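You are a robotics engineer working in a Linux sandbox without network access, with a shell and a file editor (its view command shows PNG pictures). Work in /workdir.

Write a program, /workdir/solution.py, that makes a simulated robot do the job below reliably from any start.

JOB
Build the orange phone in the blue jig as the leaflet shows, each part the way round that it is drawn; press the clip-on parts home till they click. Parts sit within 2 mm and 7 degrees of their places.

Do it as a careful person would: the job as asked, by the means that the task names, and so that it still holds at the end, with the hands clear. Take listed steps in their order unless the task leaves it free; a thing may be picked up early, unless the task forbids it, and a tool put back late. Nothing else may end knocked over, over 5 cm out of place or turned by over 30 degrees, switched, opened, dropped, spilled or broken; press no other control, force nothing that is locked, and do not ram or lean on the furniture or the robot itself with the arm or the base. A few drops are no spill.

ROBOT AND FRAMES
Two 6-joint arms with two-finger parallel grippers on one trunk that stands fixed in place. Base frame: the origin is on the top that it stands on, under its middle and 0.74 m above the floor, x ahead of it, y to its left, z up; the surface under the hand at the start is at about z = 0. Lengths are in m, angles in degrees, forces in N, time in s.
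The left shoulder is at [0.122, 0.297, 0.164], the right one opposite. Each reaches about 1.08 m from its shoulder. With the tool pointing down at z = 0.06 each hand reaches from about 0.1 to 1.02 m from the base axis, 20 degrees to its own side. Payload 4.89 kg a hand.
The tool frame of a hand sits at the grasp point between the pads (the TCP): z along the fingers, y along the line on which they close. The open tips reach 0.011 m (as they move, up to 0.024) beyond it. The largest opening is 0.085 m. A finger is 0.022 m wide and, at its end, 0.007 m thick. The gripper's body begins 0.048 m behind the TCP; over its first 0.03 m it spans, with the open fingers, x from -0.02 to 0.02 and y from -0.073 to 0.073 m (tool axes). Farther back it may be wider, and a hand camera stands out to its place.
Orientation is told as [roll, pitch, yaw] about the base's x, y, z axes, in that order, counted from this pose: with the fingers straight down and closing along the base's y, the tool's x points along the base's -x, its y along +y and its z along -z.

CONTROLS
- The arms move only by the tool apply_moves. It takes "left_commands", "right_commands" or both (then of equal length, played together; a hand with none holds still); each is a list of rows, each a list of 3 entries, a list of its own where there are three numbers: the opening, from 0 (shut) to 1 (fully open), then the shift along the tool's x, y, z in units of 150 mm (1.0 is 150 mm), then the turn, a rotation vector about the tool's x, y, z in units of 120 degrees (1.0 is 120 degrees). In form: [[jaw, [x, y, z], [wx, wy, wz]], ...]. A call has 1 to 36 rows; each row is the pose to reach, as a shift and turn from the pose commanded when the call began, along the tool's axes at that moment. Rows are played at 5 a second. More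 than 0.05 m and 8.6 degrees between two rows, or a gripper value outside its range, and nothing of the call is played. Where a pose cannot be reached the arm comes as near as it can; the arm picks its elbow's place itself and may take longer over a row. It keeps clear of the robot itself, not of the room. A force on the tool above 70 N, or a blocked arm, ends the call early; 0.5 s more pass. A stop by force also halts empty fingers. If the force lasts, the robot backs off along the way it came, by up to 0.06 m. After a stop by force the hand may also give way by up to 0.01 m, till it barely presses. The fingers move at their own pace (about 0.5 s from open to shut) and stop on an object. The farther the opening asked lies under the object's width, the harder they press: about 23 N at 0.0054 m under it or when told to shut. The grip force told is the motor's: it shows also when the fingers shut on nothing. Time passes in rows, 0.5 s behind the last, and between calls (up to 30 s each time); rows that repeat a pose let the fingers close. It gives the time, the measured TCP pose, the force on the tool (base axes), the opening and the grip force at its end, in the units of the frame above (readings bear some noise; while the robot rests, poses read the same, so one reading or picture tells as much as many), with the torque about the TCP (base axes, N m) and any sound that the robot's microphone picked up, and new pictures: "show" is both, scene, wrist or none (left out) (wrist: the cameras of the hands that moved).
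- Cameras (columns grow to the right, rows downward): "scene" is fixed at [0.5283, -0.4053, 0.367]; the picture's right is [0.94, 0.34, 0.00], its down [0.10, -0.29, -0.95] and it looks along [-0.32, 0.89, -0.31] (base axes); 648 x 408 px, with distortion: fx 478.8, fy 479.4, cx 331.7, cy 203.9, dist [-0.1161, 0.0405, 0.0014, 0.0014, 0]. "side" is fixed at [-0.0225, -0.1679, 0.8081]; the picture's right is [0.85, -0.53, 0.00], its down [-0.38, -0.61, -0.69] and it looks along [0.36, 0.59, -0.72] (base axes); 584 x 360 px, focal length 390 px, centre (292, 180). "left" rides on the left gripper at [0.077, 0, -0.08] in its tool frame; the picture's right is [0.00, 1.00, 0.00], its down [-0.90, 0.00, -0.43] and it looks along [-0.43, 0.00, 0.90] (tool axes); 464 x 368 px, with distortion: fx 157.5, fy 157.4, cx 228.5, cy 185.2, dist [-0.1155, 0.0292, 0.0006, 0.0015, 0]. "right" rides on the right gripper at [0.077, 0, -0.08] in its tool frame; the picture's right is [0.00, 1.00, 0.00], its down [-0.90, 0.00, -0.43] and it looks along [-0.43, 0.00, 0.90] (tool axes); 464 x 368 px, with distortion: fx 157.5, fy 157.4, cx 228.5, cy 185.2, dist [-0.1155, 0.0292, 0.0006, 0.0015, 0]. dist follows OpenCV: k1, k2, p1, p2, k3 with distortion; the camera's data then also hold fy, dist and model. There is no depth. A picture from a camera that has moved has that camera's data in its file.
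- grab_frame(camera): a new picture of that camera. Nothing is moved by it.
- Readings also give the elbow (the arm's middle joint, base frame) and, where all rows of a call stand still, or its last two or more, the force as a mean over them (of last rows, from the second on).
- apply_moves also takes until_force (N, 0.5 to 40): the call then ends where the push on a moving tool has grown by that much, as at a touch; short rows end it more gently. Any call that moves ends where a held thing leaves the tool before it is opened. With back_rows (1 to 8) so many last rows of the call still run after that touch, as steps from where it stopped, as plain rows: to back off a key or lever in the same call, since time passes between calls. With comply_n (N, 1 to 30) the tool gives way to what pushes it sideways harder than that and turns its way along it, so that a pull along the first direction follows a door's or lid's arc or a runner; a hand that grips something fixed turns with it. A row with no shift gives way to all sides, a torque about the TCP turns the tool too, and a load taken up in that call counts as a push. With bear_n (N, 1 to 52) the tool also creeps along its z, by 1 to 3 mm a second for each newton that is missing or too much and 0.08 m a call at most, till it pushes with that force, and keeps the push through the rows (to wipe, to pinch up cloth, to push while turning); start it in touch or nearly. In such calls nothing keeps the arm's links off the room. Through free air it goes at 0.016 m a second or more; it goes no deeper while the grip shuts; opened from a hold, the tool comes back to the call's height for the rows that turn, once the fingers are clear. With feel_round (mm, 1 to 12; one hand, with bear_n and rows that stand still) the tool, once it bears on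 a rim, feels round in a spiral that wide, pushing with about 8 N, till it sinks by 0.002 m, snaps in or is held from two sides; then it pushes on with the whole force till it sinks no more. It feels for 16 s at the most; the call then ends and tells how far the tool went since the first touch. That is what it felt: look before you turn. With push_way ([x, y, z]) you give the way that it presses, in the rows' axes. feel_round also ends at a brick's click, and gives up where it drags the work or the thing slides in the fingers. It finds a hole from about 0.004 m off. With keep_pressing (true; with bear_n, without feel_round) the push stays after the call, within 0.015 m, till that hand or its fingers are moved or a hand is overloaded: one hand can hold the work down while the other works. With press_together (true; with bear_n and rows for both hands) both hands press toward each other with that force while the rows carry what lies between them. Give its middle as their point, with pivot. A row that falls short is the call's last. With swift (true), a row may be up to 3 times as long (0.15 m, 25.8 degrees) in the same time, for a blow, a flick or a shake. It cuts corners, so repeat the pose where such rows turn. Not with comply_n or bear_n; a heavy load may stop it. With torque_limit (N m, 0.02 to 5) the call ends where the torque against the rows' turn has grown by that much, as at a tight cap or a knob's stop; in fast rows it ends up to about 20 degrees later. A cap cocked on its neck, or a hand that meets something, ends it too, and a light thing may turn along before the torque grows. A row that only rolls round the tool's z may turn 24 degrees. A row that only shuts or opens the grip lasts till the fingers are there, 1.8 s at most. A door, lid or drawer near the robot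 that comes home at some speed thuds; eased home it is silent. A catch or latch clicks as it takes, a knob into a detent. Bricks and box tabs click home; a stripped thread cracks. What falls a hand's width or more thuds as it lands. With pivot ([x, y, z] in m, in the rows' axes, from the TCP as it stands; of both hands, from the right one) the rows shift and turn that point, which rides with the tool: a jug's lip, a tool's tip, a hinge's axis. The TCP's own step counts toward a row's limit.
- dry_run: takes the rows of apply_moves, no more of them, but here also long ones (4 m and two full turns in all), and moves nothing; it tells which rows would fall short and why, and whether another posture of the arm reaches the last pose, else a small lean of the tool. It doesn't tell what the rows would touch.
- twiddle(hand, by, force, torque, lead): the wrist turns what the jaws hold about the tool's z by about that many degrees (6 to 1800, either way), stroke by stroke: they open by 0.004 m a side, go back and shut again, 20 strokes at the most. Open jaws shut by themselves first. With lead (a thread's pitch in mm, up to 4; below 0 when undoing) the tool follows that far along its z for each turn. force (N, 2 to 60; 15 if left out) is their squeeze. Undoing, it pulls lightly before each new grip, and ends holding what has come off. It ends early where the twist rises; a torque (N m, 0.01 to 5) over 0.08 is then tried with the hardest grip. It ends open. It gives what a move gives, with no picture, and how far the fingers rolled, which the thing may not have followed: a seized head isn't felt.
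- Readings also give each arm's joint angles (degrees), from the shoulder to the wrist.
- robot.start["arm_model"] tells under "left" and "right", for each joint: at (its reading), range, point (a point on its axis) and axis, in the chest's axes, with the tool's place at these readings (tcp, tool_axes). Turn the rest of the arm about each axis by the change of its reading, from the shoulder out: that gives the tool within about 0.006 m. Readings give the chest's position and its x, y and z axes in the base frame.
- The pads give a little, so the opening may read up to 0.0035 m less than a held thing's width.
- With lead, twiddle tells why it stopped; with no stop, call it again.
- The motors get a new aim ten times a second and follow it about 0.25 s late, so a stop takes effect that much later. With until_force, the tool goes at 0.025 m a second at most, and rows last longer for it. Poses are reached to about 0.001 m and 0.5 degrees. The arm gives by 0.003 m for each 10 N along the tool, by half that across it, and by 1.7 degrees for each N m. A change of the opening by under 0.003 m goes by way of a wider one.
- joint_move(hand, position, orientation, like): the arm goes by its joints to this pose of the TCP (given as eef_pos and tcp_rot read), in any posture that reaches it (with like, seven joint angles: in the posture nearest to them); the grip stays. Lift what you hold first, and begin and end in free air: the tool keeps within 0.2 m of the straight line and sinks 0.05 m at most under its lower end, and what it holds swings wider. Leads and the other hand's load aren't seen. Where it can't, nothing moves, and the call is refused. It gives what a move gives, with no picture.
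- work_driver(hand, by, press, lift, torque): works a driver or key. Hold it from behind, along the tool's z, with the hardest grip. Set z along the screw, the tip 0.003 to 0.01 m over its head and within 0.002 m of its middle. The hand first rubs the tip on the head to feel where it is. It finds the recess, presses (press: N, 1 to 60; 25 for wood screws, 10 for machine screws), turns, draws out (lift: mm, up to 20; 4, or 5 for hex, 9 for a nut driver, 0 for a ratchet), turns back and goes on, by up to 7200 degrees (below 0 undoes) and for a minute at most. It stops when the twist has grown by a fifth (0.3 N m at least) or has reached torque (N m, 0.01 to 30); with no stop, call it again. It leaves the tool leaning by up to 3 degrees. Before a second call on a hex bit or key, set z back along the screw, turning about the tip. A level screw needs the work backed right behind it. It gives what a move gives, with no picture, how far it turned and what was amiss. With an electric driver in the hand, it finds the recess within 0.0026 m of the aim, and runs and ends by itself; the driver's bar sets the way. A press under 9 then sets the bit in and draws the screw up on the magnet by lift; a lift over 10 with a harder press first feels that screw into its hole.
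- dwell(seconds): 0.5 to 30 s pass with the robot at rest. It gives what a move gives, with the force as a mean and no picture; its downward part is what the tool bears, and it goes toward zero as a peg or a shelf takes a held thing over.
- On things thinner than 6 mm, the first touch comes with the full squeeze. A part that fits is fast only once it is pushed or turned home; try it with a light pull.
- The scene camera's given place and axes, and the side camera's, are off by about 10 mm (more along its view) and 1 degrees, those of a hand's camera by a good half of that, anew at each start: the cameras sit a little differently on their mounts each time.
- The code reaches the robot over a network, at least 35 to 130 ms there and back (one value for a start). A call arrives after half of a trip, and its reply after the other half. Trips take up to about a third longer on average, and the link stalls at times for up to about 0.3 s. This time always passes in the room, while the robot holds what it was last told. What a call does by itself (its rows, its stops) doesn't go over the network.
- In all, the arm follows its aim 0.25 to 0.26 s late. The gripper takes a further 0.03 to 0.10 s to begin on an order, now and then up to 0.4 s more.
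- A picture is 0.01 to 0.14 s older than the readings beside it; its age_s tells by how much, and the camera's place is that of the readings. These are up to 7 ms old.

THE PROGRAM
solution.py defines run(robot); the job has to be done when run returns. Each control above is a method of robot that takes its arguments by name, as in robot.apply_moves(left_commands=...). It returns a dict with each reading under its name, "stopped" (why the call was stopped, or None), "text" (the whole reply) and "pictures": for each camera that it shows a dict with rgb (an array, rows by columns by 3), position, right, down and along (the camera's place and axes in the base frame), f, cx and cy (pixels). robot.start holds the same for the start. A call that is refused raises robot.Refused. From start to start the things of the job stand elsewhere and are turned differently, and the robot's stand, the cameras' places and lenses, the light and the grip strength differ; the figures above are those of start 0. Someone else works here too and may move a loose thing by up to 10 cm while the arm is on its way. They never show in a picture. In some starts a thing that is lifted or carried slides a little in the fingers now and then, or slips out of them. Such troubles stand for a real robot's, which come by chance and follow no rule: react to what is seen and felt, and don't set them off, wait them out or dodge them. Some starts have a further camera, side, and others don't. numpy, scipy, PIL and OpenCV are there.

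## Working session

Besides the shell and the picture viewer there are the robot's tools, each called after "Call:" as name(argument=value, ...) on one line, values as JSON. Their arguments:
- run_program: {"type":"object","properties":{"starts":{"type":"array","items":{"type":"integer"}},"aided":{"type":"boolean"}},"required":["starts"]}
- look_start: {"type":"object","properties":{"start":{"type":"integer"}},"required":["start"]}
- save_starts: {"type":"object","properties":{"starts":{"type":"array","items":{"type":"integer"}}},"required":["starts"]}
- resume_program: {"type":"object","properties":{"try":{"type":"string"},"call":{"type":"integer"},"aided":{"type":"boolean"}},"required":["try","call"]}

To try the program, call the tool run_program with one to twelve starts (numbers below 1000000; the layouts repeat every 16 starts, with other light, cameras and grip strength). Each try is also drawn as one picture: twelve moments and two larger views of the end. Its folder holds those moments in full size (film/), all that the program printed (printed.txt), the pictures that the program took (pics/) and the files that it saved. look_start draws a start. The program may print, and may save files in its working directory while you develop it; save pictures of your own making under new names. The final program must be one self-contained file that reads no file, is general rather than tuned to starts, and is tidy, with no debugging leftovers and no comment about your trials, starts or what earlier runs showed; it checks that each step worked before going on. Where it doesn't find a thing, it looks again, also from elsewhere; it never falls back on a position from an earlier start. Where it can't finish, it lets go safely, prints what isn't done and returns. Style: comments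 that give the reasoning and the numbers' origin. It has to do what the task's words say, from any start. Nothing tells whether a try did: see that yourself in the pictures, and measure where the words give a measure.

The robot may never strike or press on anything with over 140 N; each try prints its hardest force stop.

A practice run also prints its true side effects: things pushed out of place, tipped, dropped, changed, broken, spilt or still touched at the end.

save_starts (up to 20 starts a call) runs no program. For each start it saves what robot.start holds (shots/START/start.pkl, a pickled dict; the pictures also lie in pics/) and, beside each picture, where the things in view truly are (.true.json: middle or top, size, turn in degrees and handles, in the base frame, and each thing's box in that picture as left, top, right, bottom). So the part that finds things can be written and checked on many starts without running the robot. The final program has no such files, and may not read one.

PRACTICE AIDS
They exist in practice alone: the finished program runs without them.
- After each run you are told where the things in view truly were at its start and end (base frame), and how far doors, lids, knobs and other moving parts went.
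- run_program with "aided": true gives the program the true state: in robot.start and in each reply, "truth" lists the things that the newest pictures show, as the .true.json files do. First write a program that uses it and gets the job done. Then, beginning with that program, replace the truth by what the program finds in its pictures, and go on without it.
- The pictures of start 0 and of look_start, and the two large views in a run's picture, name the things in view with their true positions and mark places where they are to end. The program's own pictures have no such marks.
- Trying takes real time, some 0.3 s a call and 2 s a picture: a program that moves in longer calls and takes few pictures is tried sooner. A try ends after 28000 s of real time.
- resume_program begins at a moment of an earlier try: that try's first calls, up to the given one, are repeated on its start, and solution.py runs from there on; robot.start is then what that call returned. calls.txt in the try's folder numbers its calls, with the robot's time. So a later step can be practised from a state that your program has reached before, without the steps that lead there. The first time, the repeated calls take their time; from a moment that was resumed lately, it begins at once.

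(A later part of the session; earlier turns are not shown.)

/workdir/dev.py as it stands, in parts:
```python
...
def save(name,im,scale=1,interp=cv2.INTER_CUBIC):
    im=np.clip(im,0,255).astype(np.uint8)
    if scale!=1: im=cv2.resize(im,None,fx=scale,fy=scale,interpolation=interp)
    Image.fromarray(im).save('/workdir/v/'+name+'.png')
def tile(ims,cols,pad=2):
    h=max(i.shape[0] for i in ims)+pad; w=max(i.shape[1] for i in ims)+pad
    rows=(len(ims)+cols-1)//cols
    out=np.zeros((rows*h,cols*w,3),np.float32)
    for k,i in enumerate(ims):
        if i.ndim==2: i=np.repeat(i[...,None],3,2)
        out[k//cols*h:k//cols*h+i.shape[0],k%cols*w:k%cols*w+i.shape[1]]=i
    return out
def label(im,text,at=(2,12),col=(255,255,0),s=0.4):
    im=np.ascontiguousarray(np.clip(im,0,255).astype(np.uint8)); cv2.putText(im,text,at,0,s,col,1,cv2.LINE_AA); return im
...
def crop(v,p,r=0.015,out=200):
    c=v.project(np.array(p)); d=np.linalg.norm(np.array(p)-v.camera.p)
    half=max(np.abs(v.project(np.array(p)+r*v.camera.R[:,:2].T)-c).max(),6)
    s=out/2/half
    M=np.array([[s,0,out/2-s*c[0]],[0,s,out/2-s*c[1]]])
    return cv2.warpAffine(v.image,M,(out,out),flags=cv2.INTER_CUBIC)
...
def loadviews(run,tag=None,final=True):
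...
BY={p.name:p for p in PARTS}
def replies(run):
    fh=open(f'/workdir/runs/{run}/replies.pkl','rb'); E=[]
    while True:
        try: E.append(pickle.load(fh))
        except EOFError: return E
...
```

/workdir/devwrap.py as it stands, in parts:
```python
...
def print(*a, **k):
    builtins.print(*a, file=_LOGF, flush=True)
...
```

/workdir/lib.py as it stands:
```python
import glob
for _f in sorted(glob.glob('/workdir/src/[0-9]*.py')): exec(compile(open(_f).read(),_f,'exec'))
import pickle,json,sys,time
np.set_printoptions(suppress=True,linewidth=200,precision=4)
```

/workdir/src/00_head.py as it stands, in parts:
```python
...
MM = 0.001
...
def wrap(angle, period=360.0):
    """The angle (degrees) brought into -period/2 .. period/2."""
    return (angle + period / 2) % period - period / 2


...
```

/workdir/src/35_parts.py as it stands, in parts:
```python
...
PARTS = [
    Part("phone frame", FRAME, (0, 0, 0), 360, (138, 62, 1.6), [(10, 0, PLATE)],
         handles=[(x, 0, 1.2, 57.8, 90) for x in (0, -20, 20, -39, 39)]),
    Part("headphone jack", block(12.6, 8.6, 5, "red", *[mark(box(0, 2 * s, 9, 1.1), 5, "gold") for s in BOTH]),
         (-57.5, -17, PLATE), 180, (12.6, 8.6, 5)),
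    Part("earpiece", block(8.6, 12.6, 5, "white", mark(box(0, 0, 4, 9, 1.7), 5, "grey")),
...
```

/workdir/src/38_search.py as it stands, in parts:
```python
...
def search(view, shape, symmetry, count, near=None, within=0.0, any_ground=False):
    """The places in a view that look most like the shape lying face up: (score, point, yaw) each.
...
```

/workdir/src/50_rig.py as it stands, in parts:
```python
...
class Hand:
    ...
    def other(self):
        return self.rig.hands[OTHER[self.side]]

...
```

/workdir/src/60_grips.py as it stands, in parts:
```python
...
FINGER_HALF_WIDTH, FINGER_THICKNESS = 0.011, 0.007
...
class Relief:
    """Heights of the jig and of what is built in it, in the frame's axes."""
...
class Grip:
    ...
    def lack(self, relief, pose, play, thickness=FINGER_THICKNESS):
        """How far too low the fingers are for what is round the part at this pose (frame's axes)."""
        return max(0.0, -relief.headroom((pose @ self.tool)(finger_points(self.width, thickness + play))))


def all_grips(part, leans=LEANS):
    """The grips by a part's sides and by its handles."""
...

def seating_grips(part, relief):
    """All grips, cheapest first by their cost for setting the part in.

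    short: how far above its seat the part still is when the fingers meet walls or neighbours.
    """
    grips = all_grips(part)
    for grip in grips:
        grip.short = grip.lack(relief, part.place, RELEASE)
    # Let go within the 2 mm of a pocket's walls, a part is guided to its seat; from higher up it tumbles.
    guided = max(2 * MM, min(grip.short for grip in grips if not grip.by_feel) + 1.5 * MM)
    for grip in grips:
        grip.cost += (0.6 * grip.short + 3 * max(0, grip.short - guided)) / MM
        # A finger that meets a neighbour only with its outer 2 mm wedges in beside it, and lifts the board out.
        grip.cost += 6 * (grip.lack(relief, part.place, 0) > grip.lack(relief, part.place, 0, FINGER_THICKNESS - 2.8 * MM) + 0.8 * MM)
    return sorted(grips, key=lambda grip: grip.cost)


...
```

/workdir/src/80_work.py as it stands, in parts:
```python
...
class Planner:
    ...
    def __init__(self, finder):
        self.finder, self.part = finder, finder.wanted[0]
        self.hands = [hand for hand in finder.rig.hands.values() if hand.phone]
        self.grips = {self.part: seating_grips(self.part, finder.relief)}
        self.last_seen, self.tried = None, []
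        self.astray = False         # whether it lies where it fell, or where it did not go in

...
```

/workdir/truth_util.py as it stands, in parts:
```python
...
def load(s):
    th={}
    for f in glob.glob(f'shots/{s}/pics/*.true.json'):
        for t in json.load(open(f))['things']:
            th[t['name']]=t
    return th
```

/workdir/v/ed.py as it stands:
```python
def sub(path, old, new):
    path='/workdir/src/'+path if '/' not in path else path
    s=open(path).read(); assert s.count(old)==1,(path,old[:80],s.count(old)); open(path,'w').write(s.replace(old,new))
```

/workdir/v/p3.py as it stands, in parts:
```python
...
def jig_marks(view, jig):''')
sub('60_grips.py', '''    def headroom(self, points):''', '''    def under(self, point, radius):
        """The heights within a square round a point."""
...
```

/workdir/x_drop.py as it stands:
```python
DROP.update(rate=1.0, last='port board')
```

```bash
cd /workdir && grep -A12 "== square shield" runs/031_start48/log.txt | cut -c1-200; python3 - <<'EOF'
import sys; sys.path.insert(0,'/workdir')
from dev import *
for i,part in enumerate(PARTS):
    built=PARTS[:i]; R=Relief(built); R2=Relief([p for p in built if not p.thin])
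    G=seating_grips(part,R); seen=set(); out=[]
    for g in G:
        if g.kind in seen or g.closing>=180: continue
        seen.add(g.kind); a,b=g.lack(R2,part.place,0),g.lack(R2,part.place,0,FINGER_THICKNESS-2.8*MM)
        out.append(f"c{g.closing}l{g.lean}{'F'*g.by_feel} {g.cost:.1f}/{g.short/MM:.1f}"+(f" W{a/MM:.1f},{b/MM:.1f}" if a>b+0.8*MM else ''))
        if len(seen)>8: break
    print(part.name,'|',' | '.join(out))
EOF
```

```text
== square shield: call 522 t 847 cpu 56
square shield: in place, clicked home
  right seen [613.5 175.7  -0.2] 17.0 tilt 0.0 agreed 0.90
  hover [0.1  0.16 0.  ] expl 0.71
  grip c180 l-22 d 3.2 short 1.6 cost 3.4 ferry False right: w 0.3 f 17.4 [ 0.07 -0.14  0.18]
  lift [ 0.17  0.36 -0.01]
  in hand [0.  0.5 0. ] expl 0.53 w 0.3 f 17.3
      T in hand [0.6 0.4 2.1] yaw 0 tilt 0
  in hand [0.   0.77 0.  ] expl 0.36 w 0.3 f 16.7
      T in hand [-0.5  1.1  1.8] yaw -1 tilt 0
  down [-0.08 -0.33  0.72] [ 0.21 -0.17  1.29] ['snap']
  placed [ 3.87 -0.26] -1.1 expl 0.08; phone [-0.35  0.15] 0.00 ['snap']
      T placed [33.  59.5 32.8] yaw -32 tilt 23
phone frame | c90l0 -4.5/0.0 | c90l0 -4.3/0.0 | c90l0 -4.3/0.0 | c90l0 -3.7/0.0 | c90l0 -3.7/0.0 | c90l12 -3.6/0.0 | c90l-12 -3.6/0.0 | c90l0 -3.3/0.0 | c90l0 -3.3/0.0
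headphone jack | c90l0 -3.8/0.6 | c90l0 -3.5/0.6 | c0l0 -3.4/0.6 | c90l12 -2.8/0.8 | c90l-12 -2.8/0.8 | c0l12 -2.7/0.8 | c0l-12 -2.5/1.1 | c0l-22 -2.3/0.9 | c90l22 -2.3/0.9
earpiece | c0l0 -3.8/0.6 | c0l0 -3.5/0.6 | c0l12 -2.8/0.8 | c0l-12 -2.7/0.8 | c0l22 -2.3/0.9 | c0l-22 -2.3/0.9 | c0l32 -1.8/1.0 | c0l-32 -1.8/1.0 | c0l42 -1.4/1.1
selfie camera | c0l0 -3.6/0.9 | c0l0 -3.4/0.9 | c0l0 -3.4/0.9 | c0l12 -2.6/1.1 | c0l-12 -2.6/1.1 | c0l22 -2.1/1.2 | c0l-22 -2.1/1.2 | c0l32 -1.7/1.3 W0.9,0.0 | c0l-32 -1.7/1.3 W0.9,0.0
vibration motor | c0l0 -3.4/1.1 | c0l0 -3.2/1.1 | c0l-12 -2.5/1.1 | c90l12 -2.5/1.2 W0.9,0.0 | c90l-12 -2.5/1.2 | c0l12 -2.5/1.3 | c0l-22 -2.1/1.1 | c90l22 -2.1/1.1 W1.0,0.0 | c90l-22 -2.1/1.1
loudspeaker | c0l0 -3.8/0.6 | c90l0 -3.8/0.6 | c0l0 -3.5/0.6 | c0l0 -3.5/0.6 | c90l0 -3.5/0.6 | c90l0 -3.5/0.6 | c0l12 -2.8/0.8 | c0l-12 -2.8/0.8 | c90l12 -2.8/0.8
main board | c90l0 -3.7/0.8 | c90l0 -3.4/0.8 | c90l0 -3.4/0.8 | c90l12 -2.7/1.0 | c90l-12 -2.7/1.0 | c90l22 -2.2/1.1 | c90l-22 -2.2/1.1 | c90l32 -1.7/1.2 | c90l-32 -1.7/1.2
port board | c0l12 -2.7/0.9 | c0l-12 -2.7/0.9 | c0l22 -2.3/1.0 | c0l-22 -2.3/1.0 | c0l0 -2.1/1.9 W1.5,0.0 | c0l0 -1.8/1.9 W1.5,0.0 | c0l0 -1.8/1.9 W1.5,0.0 | c0l32 -1.8/1.1 | c0l-32 -1.8/1.1
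wide camera | c90l0 -3.4/1.2 | c90l0 -3.2/1.2 | c90l12 -2.4/1.4 | c90l-12 -2.4/1.4 | c0l0 -2.3/1.5 | c0l0 -2.1/1.5 | c90l0 -2.1/1.5 | c90l22 -2.0/1.5 | c90l-22 -2.0/1.5
main camera | c0l0 -2.7/2.2 W2.0,0.0 | c0l0 -2.6/2.2 W2.0,0.0 | c0l12 -2.0/2.0 W2.0,0.0 | c0l-12 -1.9/2.2 W2.2,0.0 | c0l22 -1.6/2.0 W2.0,0.0 | c0l-22 -1.5/2.3 W2.3,0.0 | c0l32 -1.2/2.0 W2.0,0.0 | c0l42 -0.8/2.0 W2.0,0.0 | c0l-32 -0.7/2.4 W2.4,0.0
square shield | c90l0 -3.2/1.5 | c90l0 -3.0/1.5 | c90l-12 -2.3/1.7 | c90l22 -1.8/1.8 | c90l-22 -1.8/1.8 | c90l12 -1.4/2.1 | c90l32 -1.3/1.9 | c90l-32 -1.3/1.9 | c90l42 -0.7/2.0
card reader | c0l0 -2.9/1.6 | c0l-12 -2.2/1.8 | c0l-22 -1.7/1.9 | c0l22 -1.6/2.0 W1.6,0.0 | c0l32 -1.2/2.0 | c0l-32 -1.1/2.0 W1.1,0.0 | c0l42 -0.6/1.7 | c0l-42 -0.1/2.1 W2.1,0.0 | c90l0 3.2/3.3
copper shield | c0l0 -2.2/2.6 | c0l-12 -1.5/2.8 | c0l12 -1.3/2.9 | c0l22 -1.1/2.9 | c0l-22 -1.1/2.9 | c0l32 -0.5/2.7 | c0l-32 -0.4/2.7 | c0l0 -0.2/3.1 | c0l42 -0.0/2.8
battery | c90l0 -4.3/0.0 | c90l0 -3.7/0.3 | c90l0 -3.7/0.3 | c90l12 -3.4/0.0 | c90l-12 -3.4/0.0 | c90l22 -3.0/0.0 | c90l-22 -3.0/0.0 | c90l32 -2.6/0.0 | c90l-32 -2.6/0.0
link strip | c0l0 -1.2/4.9 | c0l0F 2.0/3.3 | c90l0F 2.4/1.8 | c90l0F 3.3/3.2
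large bracket | c90l0 -4.8/0.0 | c90l0 -4.6/0.0 | c90l0 -4.6/0.0 | c90l12 -4.0/0.0 | c90l-12 -4.0/0.0 | c0l0 -3.6/0.9 | c90l22 -3.5/0.0 | c90l-22 -3.5/0.0 | c0l0 -3.4/0.9
small bracket | c90l0 -4.5/0.0 | c90l0 -4.3/0.0 | c90l0 -4.3/0.0 | c90l12 -3.6/0.0 | c90l-12 -3.6/0.0 | c0l0 -3.6/0.9 | c90l-22 -3.4/0.2 | c0l0 -3.4/0.9 | c0l0 -3.4/0.9
fingerprint reader | c0l0 -2.9/2.0 | c90l0 -2.9/2.0 | c0l0 -2.7/2.0 | c0l0 -2.7/2.0 | c90l0 -2.7/2.0 | c90l0 -2.7/2.0 | c0l12 -2.0/2.0 | c0l-12 -2.0/2.0 | c90l12 -2.0/2.0
back cover | c90l0 -5.0/0.0 | c90l0 -4.7/0.0 | c90l0 -4.7/0.0 | c90l0 -4.2/0.0 | c90l0 -4.2/0.0 | c90l12 -4.1/0.0 | c90l-12 -4.1/0.0 | c90l0 -3.7/0.0 | c90l0 -3.7/0.0
camera cover | c0l0 -3.0/1.9 | c90l0 -3.0/1.9 | c0l0 -2.8/1.9 | c0l0 -2.8/1.9 | c90l0 -2.8/1.9 | c90l0 -2.8/1.9 | c90l12 -2.0/2.1 | c90l-12 -2.0/2.1 | c0l12 -2.0/2.1
```

```bash
cd /workdir && python3 - <<'EOF'
import glob,re,collections
D=collections.defaultdict(list)
for f in sorted(glob.glob('runs/03[01]_*/log.txt')):
    cur=[]
    for l in open(f):
        if l.startswith('  grip'): g=l.split()[1:3]; sh=re.search(r'short (\S+)',l)[1]
        if l.startswith('  down'): cur.append((g,sh,re.findall(r'-?\d+\.?\d*(?:e-?\d+)?',l)[2],'snap' in l))
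        if l.startswith('=='):
            n=l[3:].split(':')[0]
            if cur: D[n].append(cur[-1])
            cur=[]
for n in ('selfie camera','vibration motor','port board','wide camera','main camera','square shield','card reader','copper shield','link strip'):
    print(n,' '.join(f"{g[0]}{g[1]}:{float(z):.1f}{'*'*s}" for g,sh,z,s in D[n]))
EOF
```

```text
selfie camera c0l0:1.3 c180l0:1.0 c180l0:1.0 c0l0:0.5 c180l0:1.5 c180l0:0.9 c180l0:1.0 c180l0:1.1 c180l0:0.9 c0l0:1.2 c0l0:1.8 c0l0:1.3 c180l0:1.3 c180l0:1.7 c180l0:1.0 c180l0:0.8 c180l0:1.1 c180l0:0.9
vibration motor c0l0:1.2 c180l0:1.0 c180l0:1.0 c180l0:1.4 c180l0:1.5 c180l0:1.3 c180l0:1.0 c180l0:1.3 c180l0:1.1 c0l0:1.2 c0l0:1.4 c0l0:0.7 c180l0:1.2 c180l0:1.6 c180l0:1.6 c180l0:1.0 c180l0:1.7 c180l0:0.7
port board c180l12:1.3 c180l12:0.7 c0l-12:2.1 c180l12:1.1 c0l-12:1.0 c0l-12:1.1 c0l-12:0.7 c180l12:0.8 c0l-12:1.1 c0l12:0.8 c180l12:0.6 c180l12:0.9 c180l12:0.5 c180l12:1.0 c0l-12:1.1 c0l-12:0.7 c180l12:0.6 c0l-12:0.3
wide camera c270l0:1.6 c270l0:1.3 c270l0:1.1 c90l0:1.6 c270l0:1.8 c270l0:1.3 c90l0:1.1 c90l0:1.4 c270l0:1.0 c270l0:1.0 c270l0:1.8 c90l0:1.0 c90l0:1.8 c270l0:1.6 c90l0:0.9 c270l0:0.9 c90l0:1.1 c270l0:1.1
main camera c180l0:1.3 c0l0:1.4 c0l0:1.4 c0l0:1.5 c180l0:1.2 c0l42:1.3 c0l-12:0.3* c0l0:1.1 c180l0:1.4 c0l0:1.5 c180l0:1.7 c180l0:1.3 c0l0:1.6 c0l0:1.5 c180l0:1.6 c180l0:1.3 c0l-22:1.5
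square shield c270l0:1.2 c90l0:1.7 c270l0:1.7 c270l0:1.8 c270l0:1.6 c90l-12:1.9 c90l0:0.9 c270l0:1.5 c270l0:1.4 c270l0:1.9 c270l0:1.6 c90l0:1.5 c90l0:1.6 c90l0:1.5 c270l0:1.6 c90l0:1.7
card reader c0l0:1.6 c180l0:1.3 c180l0:1.3 c0l0:1.5 c180l0:1.5 c0l0:1.6 c180l-22:0.7* c0l0:1.6 c180l0:1.3 c0l0:1.5 c0l0:0.9 c0l32:1.1 c180l0:1.5 c180l0:1.9 c180l0:1.4 c0l0:1.7
copper shield c0l0:0.5* c180l0:0.8 c180l0:0.6 c180l0:0.5* c90l42:1.3 c0l0:0.4* c0l0:0.1 c0l0:0.2* c0l0:0.4* c0l0:0.7 c180l0:0.9 c0l0:0.7* c180l0:0.7 c180l0:0.9 c180l0:-0.1* c0l0:0.2*
link strip c180l0:4.6 c0l0:4.4 c180l0:3.9 c0l0:4.1 c180l0:4.9 c0l0:4.1 c180l0:4.3 c180l0:4.4 c180l0:4.8 c0l0:4.7 c0l0:5.0 c180l0:4.9 c0l0:4.1
```

```bash
cd /workdir && cat > v/p5.py <<'EOF'
from ed import sub
sub('60_grips.py', '''def seating_grips(part, relief):
    """All grips, cheapest first by their cost for setting the part in.

    short: how far above its seat the part still is when the fingers meet walls or neighbours.
    """
    grips = all_grips(part)
''', '''def seating_grips(part, built):
    """All grips, cheapest first by their cost for setting the part in after these others.

    short: how far above its seat the part still is when the fingers meet walls or neighbours.
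    """
    grips, relief, neighbours = all_grips(part), Relief(built), Relief([other for other in built if not other.thin])
''')
sub('60_grips.py', '''        # A finger that meets a neighbour only with its outer 2 mm wedges in beside it, and lifts the board out.
        grip.cost += 6 * (grip.lack(relief, part.place, 0) > grip.lack(relief, part.place, 0, FINGER_THICKNESS - 2.8 * MM) + 0.8 * MM)
''', '''        # A finger that meets a neighbour only with its outer 2 mm can wedge in beside it and lift the board
        # out. Upright, it comes to rest on the pocket's wall first; a leaned one's corner may slip past that.
        for obstacles in [relief] + [neighbours] * bool(grip.lean):
            whole, inner = [grip.lack(obstacles, part.place, 0, FINGER_THICKNESS - less) for less in (0, 2.8 * MM)]
            grip.cost += 3 * (whole > inner + 0.8 * MM)
''')
sub('80_work.py', 'seating_grips(self.part, finder.relief)', 'seating_grips(self.part, finder.built)')
EOF
cd v && python3 p5.py && cd .. && ./build.sh devwrap.py x_drop.py && python3 - <<'EOF'
import sys; sys.path.insert(0,'/workdir')
from dev import *
for i,part in enumerate(PARTS):
    if part.name not in ('main camera','card reader','copper shield','port board','square shield'): continue
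    G=seating_grips(part,PARTS[:i]); seen=set(); out=[]
    for g in G:
        if g.kind in seen or g.closing>=180: continue
        seen.add(g.kind)
        out.append(f"c{g.closing}l{g.lean}{'F'*g.by_feel} {g.cost:.1f}/{g.short/MM:.1f}")
        if len(seen)>15: break
    print(part.name,'|',' | '.join(out))
EOF
```

```text
port board | c0l12 -2.7/0.9 | c0l-12 -2.7/0.9 | c0l22 -2.3/1.0 | c0l-22 -2.3/1.0 | c0l0 -2.1/1.9 | c0l0 -1.8/1.9 | c0l0 -1.8/1.9 | c0l32 -1.8/1.1 | c0l-32 -1.8/1.1 | c0l42 -1.3/1.2 | c0l-42 -1.3/1.2 | c90l0F 4.8/2.9
main camera | c0l0 -2.7/2.2 | c0l0 -2.6/2.2 | c0l0 0.5/2.3 | c0l12 1.0/2.0 | c0l-12 1.1/2.2 | c0l22 1.4/2.0 | c0l-22 1.5/2.3 | c0l32 1.8/2.0 | c0l42 2.2/2.0 | c0l-32 2.3/2.4 | c0l-42 2.9/1.7 | c90l32 8.0/4.4 | c90l-32 8.0/4.4 | c90l42 8.1/4.3 | c90l-42 8.1/4.3 | c90l0 10.6/4.8
square shield | c90l0 -3.2/1.5 | c90l0 -3.0/1.5 | c90l-12 -2.3/1.7 | c90l22 -1.8/1.8 | c90l-22 -1.8/1.8 | c90l12 -1.4/2.1 | c90l32 -1.3/1.9 | c90l-32 -1.3/1.9 | c90l42 -0.7/2.0 | c90l-42 -0.7/2.0 | c0l-42 0.5/1.8 | c0l-32 3.0/2.8 | c0l-12 5.4/3.7 | c0l12 5.7/3.8 | c0l-22 6.2/3.8 | c0l22 6.6/3.9
card reader | c0l0 -2.9/1.6 | c0l-12 -2.2/1.8 | c0l-22 -1.7/1.9 | c0l32 -1.2/2.0 | c0l-32 -1.0/1.6 | c0l22 -0.9/0.8 | c0l42 -0.6/1.7 | c0l-42 2.9/2.1 | c90l0 3.2/3.3 | c90l0 3.4/3.3 | c90l12 4.6/3.5 | c90l-12 4.6/3.5 | c90l22 5.5/3.6 | c90l-22 5.5/3.6 | c90l32 6.3/3.7 | c90l-32 6.3/3.7
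copper shield | c0l0 -2.2/2.6 | c0l-12 -1.5/2.8 | c0l12 -1.3/2.9 | c0l22 -1.1/2.9 | c0l-22 -1.1/2.9 | c0l32 -0.5/2.7 | c0l-32 -0.4/2.7 | c0l0 -0.2/3.1 | c0l42 -0.0/2.8 | c0l-42 0.4/2.5 | c90l42 0.5/2.6 | c90l32 0.7/2.8 | c90l22 3.4/3.7 | c0l0 7.1/5.1 | c90l0 9.9/5.1 | c90l0 10.1/5.1
```

Call:
run_program(starts=[64,65], aided=true)

```text
start 64: the program ran to its end; ended at 478 s after 236 calls; force stops 0; side effects: none; picture: runs/036_start64/film.png
truly, at the start (base frame, m): phone frame middle [0.223, 0.846, 0.017], turned -97.0 degrees; earpiece middle [0.159, 0.139, 0.016], turned -126.0 degrees; selfie camera middle [0.26, 0.067, 0.016], turned -126.0 degrees; headphone jack middle [0.108, 0.175, 0.016], turned -126.0 degrees; loudspeaker middle [0.144, 0.225, 0.016], turned -121.0 degrees; vibration motor middle [0.245, 0.154, 0.015], turned -124.0 degrees; green main board middle [0.207, 0.72, 0.015], turned -96.0 degrees; blue port board middle [0.295, 0.663, 0.015], turned -102.0 degrees; teal battery middle [0.323, 0.871, 0.016], turned -94.0 degrees; fingerprint reader middle [0.21, 0.103, 0.015], turned -128.0 degrees; main camera middle [0.18, 0.276, 0.016], turned -127.0 degrees; wide camera middle [0.332, 0.169, 0.016], turned -124.0 degrees; square shield middle [0.23, 0.24, 0.015], turned -128.0 degrees; copper shield middle [0.296, 0.118, 0.015], turned -129.0 degrees; card reader middle [0.614, 0.176, 0.002], turned 17.0 degrees; orange link strip middle [0.392, 0.675, 0.013], turned -95.0 degrees
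truly, at the end (base frame, m): phone frame middle [0.293, 0.582, 0.011], turned -94.0 degrees; earpiece middle [0.159, 0.139, 0.016], turned -126.0 degrees; selfie camera middle [0.26, 0.067, 0.016], turned -126.0 degrees; headphone jack middle [0.108, 0.175, 0.016], turned -126.0 degrees; loudspeaker middle [0.144, 0.225, 0.016], turned -121.0 degrees; vibration motor middle [0.245, 0.154, 0.015], turned -124.0 degrees; green main board middle [0.207, 0.72, 0.015], turned -96.0 degrees; blue port board middle [0.288, 0.685, 0.008], turned -51.0 degrees; teal battery middle [0.323, 0.871, 0.016], turned -94.0 degrees; fingerprint reader middle [0.21, 0.103, 0.015], turned -128.0 degrees; main camera middle [0.18, 0.276, 0.016], turned -127.0 degrees; wide camera middle [0.332, 0.169, 0.016], turned -124.0 degrees; square shield middle [0.23, 0.24, 0.015], turned -128.0 degrees; copper shield middle [0.296, 0.118, 0.015], turned -129.0 degrees; card reader middle [0.614, 0.176, 0.002], turned 17.0 degrees; orange link strip middle [0.392, 0.675, 0.013], turned -95.0 degrees
  the phone frame is not to be found
phone frame 2 FAILED
Not done: phone frame, headphone jack, earpiece, selfie camera, vibration motor, loudspeaker, main board, port board, wide camera, main camera, square shield, card reader, copper shield, battery, link strip, large bracket, small bracket, fingerprint reader, back cover, camera cover

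start 65: the program ran to its end; ended at 534 s after 284 calls; force stops 0; side effects: none; picture: runs/036_start65/film.png
truly, at the start (base frame, m): phone frame middle [0.267, 0.404, 0.017], turned -88.0 degrees; earpiece middle [0.315, -0.236, 0.016], turned -73.0 degrees; selfie camera middle [0.433, -0.197, 0.016], turned -73.0 degrees; headphone jack middle [0.256, -0.255, 0.016], turned -73.0 degrees; loudspeaker middle [0.237, -0.196, 0.016], turned -68.0 degrees; vibration motor middle [0.355, -0.158, 0.015], turned -71.0 degrees; green main board middle [0.269, 0.277, 0.015], turned -87.0 degrees; blue port board middle [0.365, 0.234, 0.015], turned -93.0 degrees; teal battery middle [0.361, 0.444, 0.016], turned -85.0 degrees; fingerprint reader middle [0.374, -0.217, 0.015], turned -74.0 degrees; main camera middle [0.218, -0.138, 0.016], turned -73.0 degrees; wide camera middle [0.394, -0.079, 0.016], turned -70.0 degrees; square shield middle [0.276, -0.118, 0.015], turned -75.0 degrees; copper shield middle [0.414, -0.138, 0.015], turned -75.0 degrees; card reader middle [0.248, 0.17, 0.002], turned 82.0 degrees; orange link strip middle [0.46, 0.261, 0.013], turned -86.0 degrees
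truly, at the end (base frame, m): phone frame middle [0.32, 0.262, 0.012], turned -97.0 degrees; selfie camera middle [0.433, -0.197, 0.016], turned -73.0 degrees; loudspeaker middle [0.237, -0.196, 0.016], turned -68.0 degrees; green main board middle [0.273, 0.279, 0.024], turned -89.0 degrees; blue port board middle [0.36, 0.235, 0.015], turned -93.0 degrees; teal battery middle [0.358, 0.444, 0.016], turned -85.0 degrees; square shield middle [0.276, -0.118, 0.015], turned -75.0 degrees; orange link strip middle [0.457, 0.261, 0.013], turned -86.0 degrees; large bracket middle [0.426, 0.556, 0.005], turned 105.0 degrees; small bracket middle [0.449, 0.014, 0.005], turned 178.0 degrees; orange back cover middle [0.475, 0.445, 0.013], turned 90.0 degrees; camera bezel middle [0.296, -0.177, 0.015], turned -72.0 degrees; wide parts board middle [0.36, 0.344, 0.007], turned -89.0 degrees; leaflet middle [0.619, 0.085, 0.133], turned -90.0 degrees
  the phone frame is not to be found
phone frame 5 FAILED
Not done: phone frame, headphone jack, earpiece, selfie camera, vibration motor, loudspeaker, main board, port board, wide camera, main camera, square shield, card reader, copper shield, battery, link strip, large bracket, small bracket, fingerprint reader, back cover, camera cover
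```

```bash
cd /workdir && for s in 64 65; do echo "--- $s"; sed -n '/== jig/,$p' runs/036_start$s/log.txt | cut -c1-210 | head -70; done
```

```text
--- 64
== jig: call 91 t 168 cpu 28
      T lies [223. 846.  17.] yaw -97.0 tilt 0 z [0.013, 0.021] asked [222. 848.] jig [-411. -107.] call 97
  left seen [0: [223.7 845.1  12.2] -97 tilt 0.0 0.79 0.72]
  hover [-0.01  0.09  0.  ] expl 0.71
  grip s0 c270 l0>0 feel False play 4.0 tips -4.4 up 0.0 short 0.0 cost -4.4 ferry False left: w -0.1 f 10.5 [-0.14  0.02  0.31]
  lift [ 0.05  0.06 -0.64]
  in hand [-1.02 -0.    0.  ] expl 0.65 w -0.1 f 9.9
      T in hand [-1.6 -0.5  4.3] yaw -0 tilt 0
  INJECT phone frame at [296. 568.  81.] call 111
  phone frame: injected slip
  the fingers stand 57.0 mm apart instead of 62.0
      T lies [293. 583.  11.] yaw -93.0 tilt 1 z [0.006, 0.016] asked [296. 568.] jig [-148.  -37.] call 118
  left seen [0: [292.5 581.8   5.2] -94 tilt 0.0 0.49 0.40]
  hover [-0.27  0.19  0.  ] expl 0.47
  grip s0 c270 l0>0 feel True play 4.0 tips 1.2 up -9.4 short 0.0 cost 0.0 ferry False left: w 3.8 f 20.9 [-1.02 -2.64 12.72]
  phone frame: the fingers stand 61.6 mm apart instead of 57.8
      T lies [293. 582.  11.] yaw -94.0 tilt 1 z [0.006, 0.016] asked [293. 582.] jig [-147.  -37.] call 136
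  left seen
      T lies [293. 582.  11.] yaw -94.0 tilt 1 z [0.006, 0.016] asked [222. 848.] jig [-147.  -37.] call 145
  left seen
      T lies [293. 582.  11.] yaw -94.0 tilt 1 z [0.006, 0.016] asked [296. 586.] jig [-147.  -37.] call 177
  left seen
      T lies [293. 582.  11.] yaw -94.0 tilt 1 z [0.006, 0.016] asked [ 89. 412.] jig [-147.  -37.] call 232
  left seen
  the phone frame is not to be found
== phone frame: call 232 t 472 cpu 85
Not done: phone frame, headphone jack, earpiece, selfie camera, vibration motor, loudspeaker, main board, port board, wide camera, main camera, square shield, card reader, copper shield, battery, link strip, la
--- 65
== jig: call 79 t 152 cpu 34
      T lies [267. 404.  17.] yaw -88.0 tilt 0 z [0.013, 0.021] asked [266. 402.] jig [-319.  -63.] call 84
  right seen [0: [267.2 403.9  12.2] -88 tilt 0.0 0.74 0.68]
  hover [-0.11  0.34  0.  ] expl 0.81
  grip s0 c90 l0>0 feel False play 4.0 tips -4.4 up 0.0 short 0.0 cost -3.9 ferry False right: w 0.0 f 11.4 [-0.24  0.12  0.04]
  lift [ 0.07  0.25 -0.62]
  in hand [-0.18  0.    0.  ] expl 0.77 w 0.0 f 11.5
      T in hand [ 0.1 -0.7  4.7] yaw 1 tilt 0
  INJECT phone frame at [301. 238.  78.] call 116
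  phone frame: injected slip
  the fingers stand 57.1 mm apart instead of 62.0
      T lies [306. 264.  16.] yaw -95.0 tilt 13 z [0.005, 0.027] asked [301. 238.] jig [-179.  -24.] call 123
  right seen [0: [304.4 262.2   7.2] -95 tilt 4.7 0.37 0.24]
  hover [ 0.56 -0.45 -0.  ] expl 0.12
  grip s0 c90 l0>0 feel True play 4.0 tips 1.2 up -3.1 short 0.0 cost 0.9 ferry False right: w -1.9 f 9.6 [ 0.08 -2.52 14.42]
  phone frame: the fingers stand 55.9 mm apart instead of 57.8
      T lies [313. 262.  15.] yaw -95.0 tilt 11 z [0.006, 0.025] asked [304. 262.] jig [-177.  -17.] call 137
  right seen [0: [312.6 262.6  10.4] -95 tilt 11.3 0.73 0.63]
  hover [0.4  0.03 0.  ] expl 0.72
  grip s0 c90 l0>0 feel True play 4.0 tips 1.2 up -2.3 short 0.0 cost 1.9 ferry False right: w -0.4 f 12.0 [ 0.34 -3.23 11.91]
   >> 145 stopped in row 4 (right hand): the held thing left the tool; the commanded pose is now the measured one
  lift [-0.42 -0.3   0.42]
  phone frame: it is lost on the way up
  the fingers stand 52.3 mm apart instead of 57.8
      T lies [315. 263.  15.] yaw -96.0 tilt 10 z [0.006, 0.024] asked [313. 264.] jig [-178.  -15.] call 154
  left seen [0: [312.9 262.3   9.9] -96 tilt 10.9 0.70 0.59]
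  hover [-0.32 -0.08  0.  ] expl 0.70
  grip s0 c270 l0>0 feel True play 4.0 tips 1.2 up 3.2 short 0.0 cost 2.9 ferry False left: w -3.9 f 2.7 [0.77 0.15 7.01]
  phone frame: the fingers stand 53.9 mm apart instead of 57.8
      T lies [315. 262.  15.] yaw -96.0 tilt 10 z [0.006, 0.024] asked [313. 262.] jig [-177.  -15.] call 170
  left seen [0: [313.5 261.7   9.8] -96 tilt 9.5 0.71 0.60]
  hover [-0.   -0.15  0.  ] expl 0.67
  grip s0 c270 l0>0 feel True play 4.0 tips 1.2 up -2.6 short 0.0 cost 3.6 ferry False left: w -0.9 f 10.5 [ 2.1   0.11 13.52]
   >> 179 stopped in row 5 (left hand): the held thing left the tool; the commanded pose is now the measured one
  lift [-0.43 -0.68  1.35]
  phone frame: it is lost on the way up
  the fingers stand 53.0 mm apart instead of 57.8
      T lies [320. 262.  12.] yaw -97.0 tilt 4 z [0.006, 0.018] asked [316. 261.] jig [-177.  -10.] call 187
  left seen
      T lies [320. 262.  12.] yaw -97.0 tilt 4 z [0.006, 0.018] asked [266. 402.] jig [-177.  -10.] call 197
  right seen
      T lies [320. 262.  12.] yaw -97.0 tilt 4 z [0.006, 0.018] asked [316. 265.] jig [-177.  -10.] call 226
  left seen
      T lies [320. 262.  12.] yaw -97.0 tilt 4 z [0.006, 0.018] asked [308. 262.] jig [-177.  -10.] call 282
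  left seen
  the phone frame is not to be found
== phone frame: call 282 t 530 cpu 103
Not done: phone frame, headphone jack, earpiece, selfie camera, vibration motor, loudspeaker, main board, port board, wide camera, main camera, square shield, card reader, copper shield, battery, link strip, la
```

View /workdir/runs/036_start65/film.png

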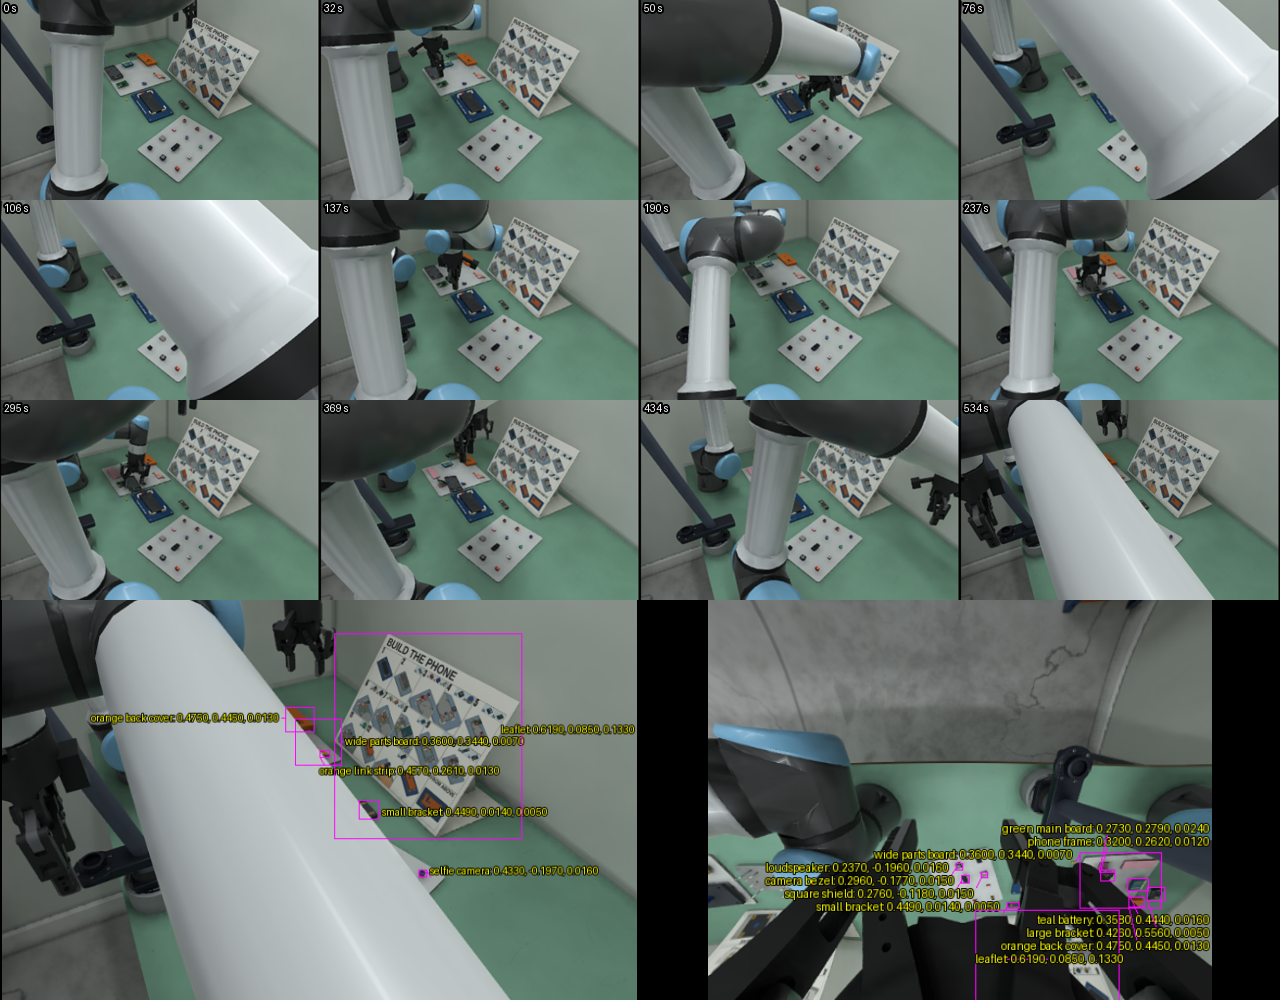

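```bash
cd /workdir && cat > v/looks.py <<'EOF'
import sys; sys.path.insert(0,'/workdir')
from dev import *
def looks(run):
    fh=open(f'/workdir/runs/{run}/looks.pkl','rb'); L=[]
    while True:
        try: L.append(pickle.load(fh))
        except EOFError: break
    V=loadviews(run)
    for l in L:
        vs=[v for v in V if v.time<=l['time']+1e-6 and v.side==l['side']]; l['views']=vs[-2:]; l['run']=run; l['part']=BY[l['name']]
        l['earlier']=[v for v in V if v.time<vs[-2].time]
    return L
def show(L,name,r=None,cols=6,out=210):
    ims=[]
    for l in L:
        c=l['true']['centre'] if l['true'] else l['point']
        for v in l['views'][:1]:
            ims.append(label(crop(v,c,r or l['part'].shape.reach+0.02,out)*1.2,f"{l['run'][-2:]} {l['name'][:9]} {l['call']} t{l['true'] and l['true'].get('tilt')}"))
    save(name,tile(ims,cols))
if __name__=='__main__':
    L=[l for run in sys.argv[1:] for l in looks(run) if l['upset']]
    show(L,'a',cols=4,out=320)
EOF
python3 v/looks.py 036_start64 036_start65
```

```text
(no output)
```

View /workdir/v/a.png

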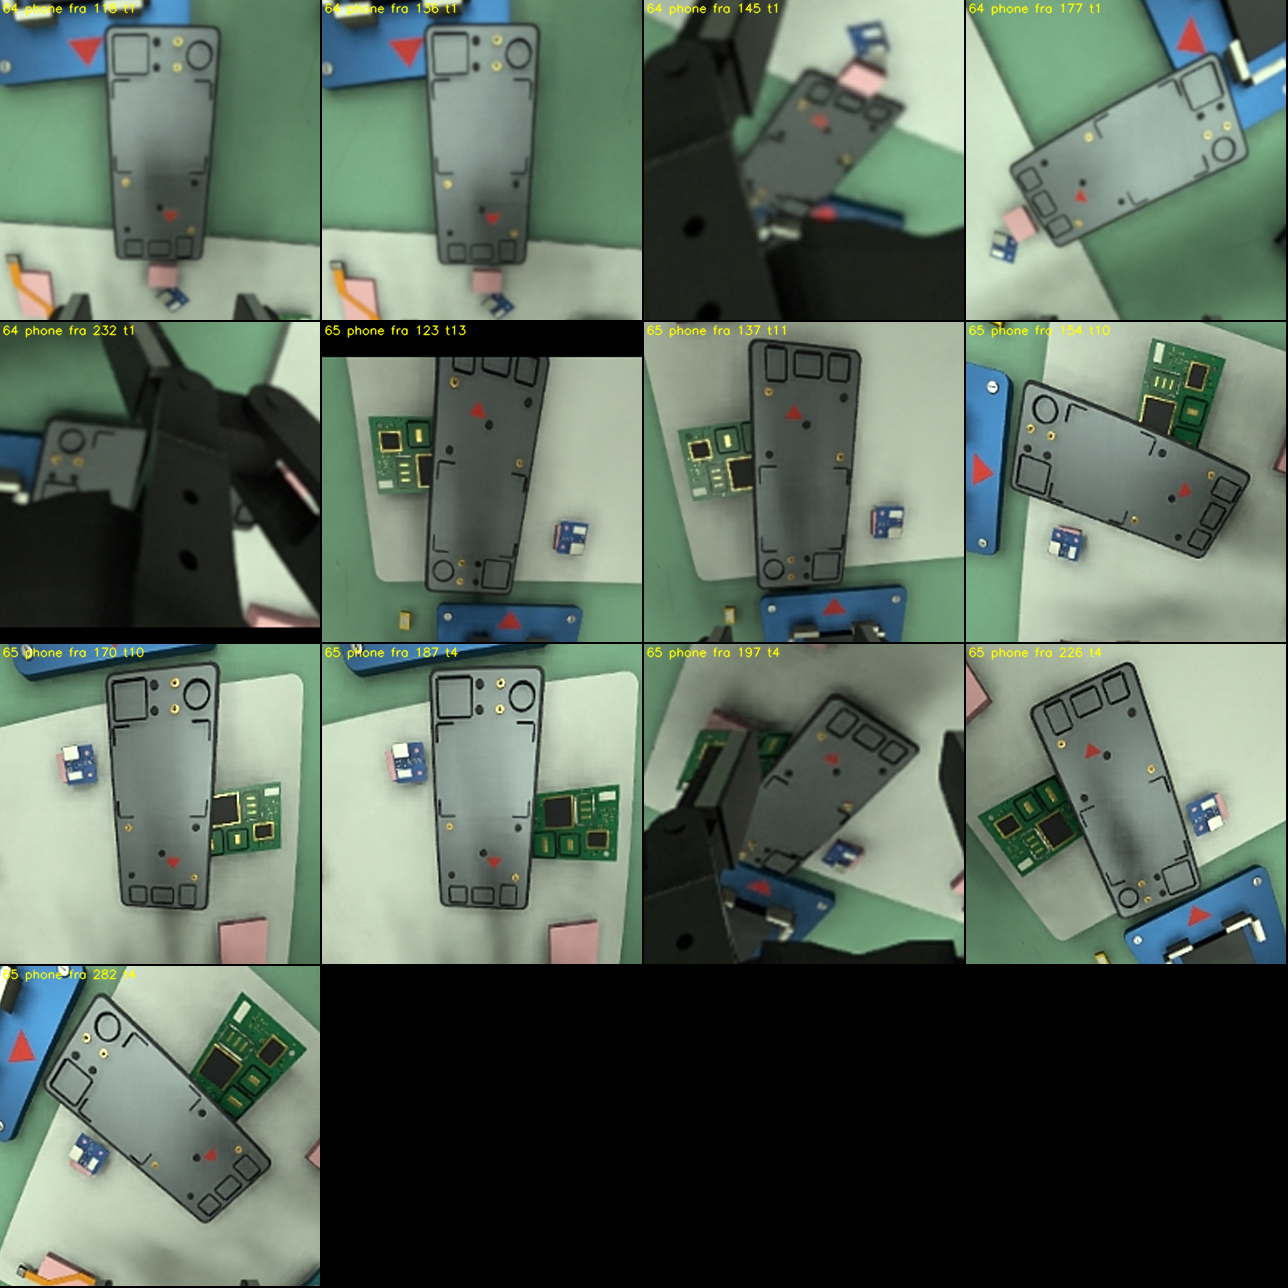

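```bash
cd /workdir && cat > v/t1.py <<'EOF'
from looks import *
for run in ('036_start64','036_start65'):
  for l in looks(run):
    c=np.array(l['true']['centre'])
    if np.linalg.norm((c-l['point'])[:2])>0.05: continue
    out=[]
    for v in l['views']:
        for ag in (False,True):
            for s,p,y in search(v,l['part'].shape,360,1,l['point'],0.045,ag): out.append(f"{s:.2f} d{np.linalg.norm((p-c)[:2])*1e3:.0f} y{wrap(y-l['true']['yaw']):.0f}")
    print(run,l['call'],l['true']['tilt'],' | '.join(out))
import json,glob
tops={}
for f in glob.glob('/workdir/shots/*/pics/*.true.json'):
    d=json.load(open(f)); d=d.get('things',d) if isinstance(d,dict) else d
    for t in d:
        if 'foot_top_z' in t: tops[t['name']]=max(tops.get(t['name'],0),t['foot_top_z'][1])
print({k:v for k,v in tops.items() if v>0.019})
EOF
cd v && python3 t1.py
```

```text
036_start64 97 0 0.45 d1 y1 | 0.45 d1 y1 | 0.57 d1 y1 | 0.57 d1 y1
036_start64 118 1 0.07 d3 y-3 | 0.11 d3 y-3 | 0.23 d2 y-3 | 0.24 d2 y-3
036_start64 136 1 0.09 d3 y-2 | 0.13 d3 y-2 | 0.22 d3 y-2 | 0.24 d3 y-2
036_start64 177 1 0.11 d2 y-2 | 0.16 d2 y-2 | 0.16 d2 y-2 | 0.18 d2 y-2
036_start65 84 0 0.43 d1 y-2 | 0.43 d1 y-2 | 0.43 d1 y-2 | 0.43 d1 y-2
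036_start65 123 13 0.27 d3 y-1 | 0.27 d3 y-1 | 0.12 d14 y179 | 0.14 d14 y179
036_start65 137 11 0.31 d4 y-1 | 0.32 d4 y-1 | 0.35 d4 y-1 | 0.36 d4 y-1
036_start65 154 10 0.21 d5 y0 | 0.22 d5 y0 | 0.25 d5 y0 | 0.26 d5 y0
036_start65 170 10 0.20 d5 y0 | 0.22 d5 y0 | 0.31 d4 y0 | 0.32 d4 y0
036_start65 187 4 0.16 d2 y1 | 0.19 d2 y1 | 0.21 d3 y1 | 0.23 d3 y1
036_start65 226 4 0.13 d3 y1 | 0.17 d4 y1 | 0.18 d3 y1 | 0.21 d3 y1
036_start65 282 4 0.12 d2 y1 | 0.17 d3 y1 | 0.13 d3 y1 | 0.16 d3 y1
{'phone frame': 0.021}
```

```bash
cd /workdir && cat > v/t2.py <<'EOF'
from looks import *
import os
tops={}
for run in sorted(os.listdir('/workdir/runs')):
    if run[:3] not in ('026','027','030','031','036'): continue
    try: E=replies(run)
    except FileNotFoundError: continue
    T={}
    for n,tag,kw,r in E:
        if tag not in ('survey',): break
        tr=r.get('truth') or []; tr=tr.get('things',tr) if isinstance(tr,dict) else tr
        for t in tr:
            if t.get('foot_top_z') and t['foot_top_z'][1]>0.019 and t['name'] not in ('leaflet',): T[t['name']]=(t['foot_top_z'][1],t.get('tilt'))
    for k,v in T.items(): tops.setdefault(k,[]).append(v)
for k,v in tops.items(): print(k,sorted(set(v),key=lambda x:-x[0])[:6])
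EOF
cd v && python3 t2.py
```

```text
phone frame [(0.021, 0)]
```

```bash
cd /workdir && python3 - <<'EOF'
import glob,re,collections
D=collections.defaultdict(list)
for f in sorted(glob.glob('runs/02[67]_*/log.txt')+glob.glob('runs/03[01]_*/log.txt')):
    cur=[]
    for l in open(f):
        m=re.search(r'seen \[\s*(\S+)\s+(\S+)\s+(\S+)\s*\] (\S+) tilt (\S+) agreed (\S+)',l)
        if m and float(m[6])>0.5: cur.append((float(m[3]),float(m[5])))
        if l.startswith('=='):
            n=l[3:].split(':')[0]
            if cur: D[n].append(cur[0])
            cur=[]
for n in ('back cover','large bracket','small bracket','card reader'): print(n,D[n])
EOF
```

```text
back cover [(4.7, 5.9), (4.3, 3.3), (5.9, 0.0), (3.5, 2.7), (5.4, 0.0), (3.8, 3.0), (-0.9, 0.0), (2.6, 5.8), (5.2, 0.0), (5.2, 0.0), (4.4, 4.1), (4.5, 5.3), (-0.6, 0.0), (3.0, 2.6), (4.0, 3.9), (4.4, 2.6), (5.0, 0.0), (4.8, 0.0)]
large bracket [(-0.2, 0.0), (-0.1, 0.0), (-0.9, 0.0), (-0.6, 0.0), (-0.4, 0.0), (3.1, 8.1), (3.1, 7.7), (-0.1, 0.0), (-0.4, 0.0), (-0.2, 0.0), (-0.1, 0.0), (-0.7, 0.0), (-0.7, 0.0), (-0.6, 0.0), (-0.6, 0.0), (-0.5, 0.0), (-0.4, 0.0), (3.7, 9.5), (5.6, 15.9)]
small bracket [(-0.9, 0.0), (0.1, 0.0), (-0.8, 0.0), (5.4, 0.0), (-0.6, 0.0), (-0.4, 0.0), (-0.1, 0.0), (-0.4, 0.0), (-0.2, 0.0), (-0.1, 0.0), (3.2, 9.2), (-1.6, 6.1), (-0.6, 0.0), (-0.6, 0.0), (2.9, 7.1), (-0.7, 0.0), (-0.8, 0.0), (-0.2, 0.0)]
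card reader [(-0.5, 0.0), (-0.5, 0.0), (-0.3, 0.0), (-1.1, 0.0), (5.9, 0.0), (5.9, 0.0), (-0.5, 0.0), (-0.1, 0.0), (5.4, 0.0), (-0.2, 0.0), (-0.6, 0.0), (-0.5, 0.0), (10.1, 0.0), (-0.2, 0.0), (-0.2, 0.0), (5.2, 0.0), (-0.5, 0.0), (-0.2, 0.0), (-0.3, 0.0), (-0.4, 0.0), (5.0, 0.0), (-1.0, 0.0), (-0.8, 0.0)]
```

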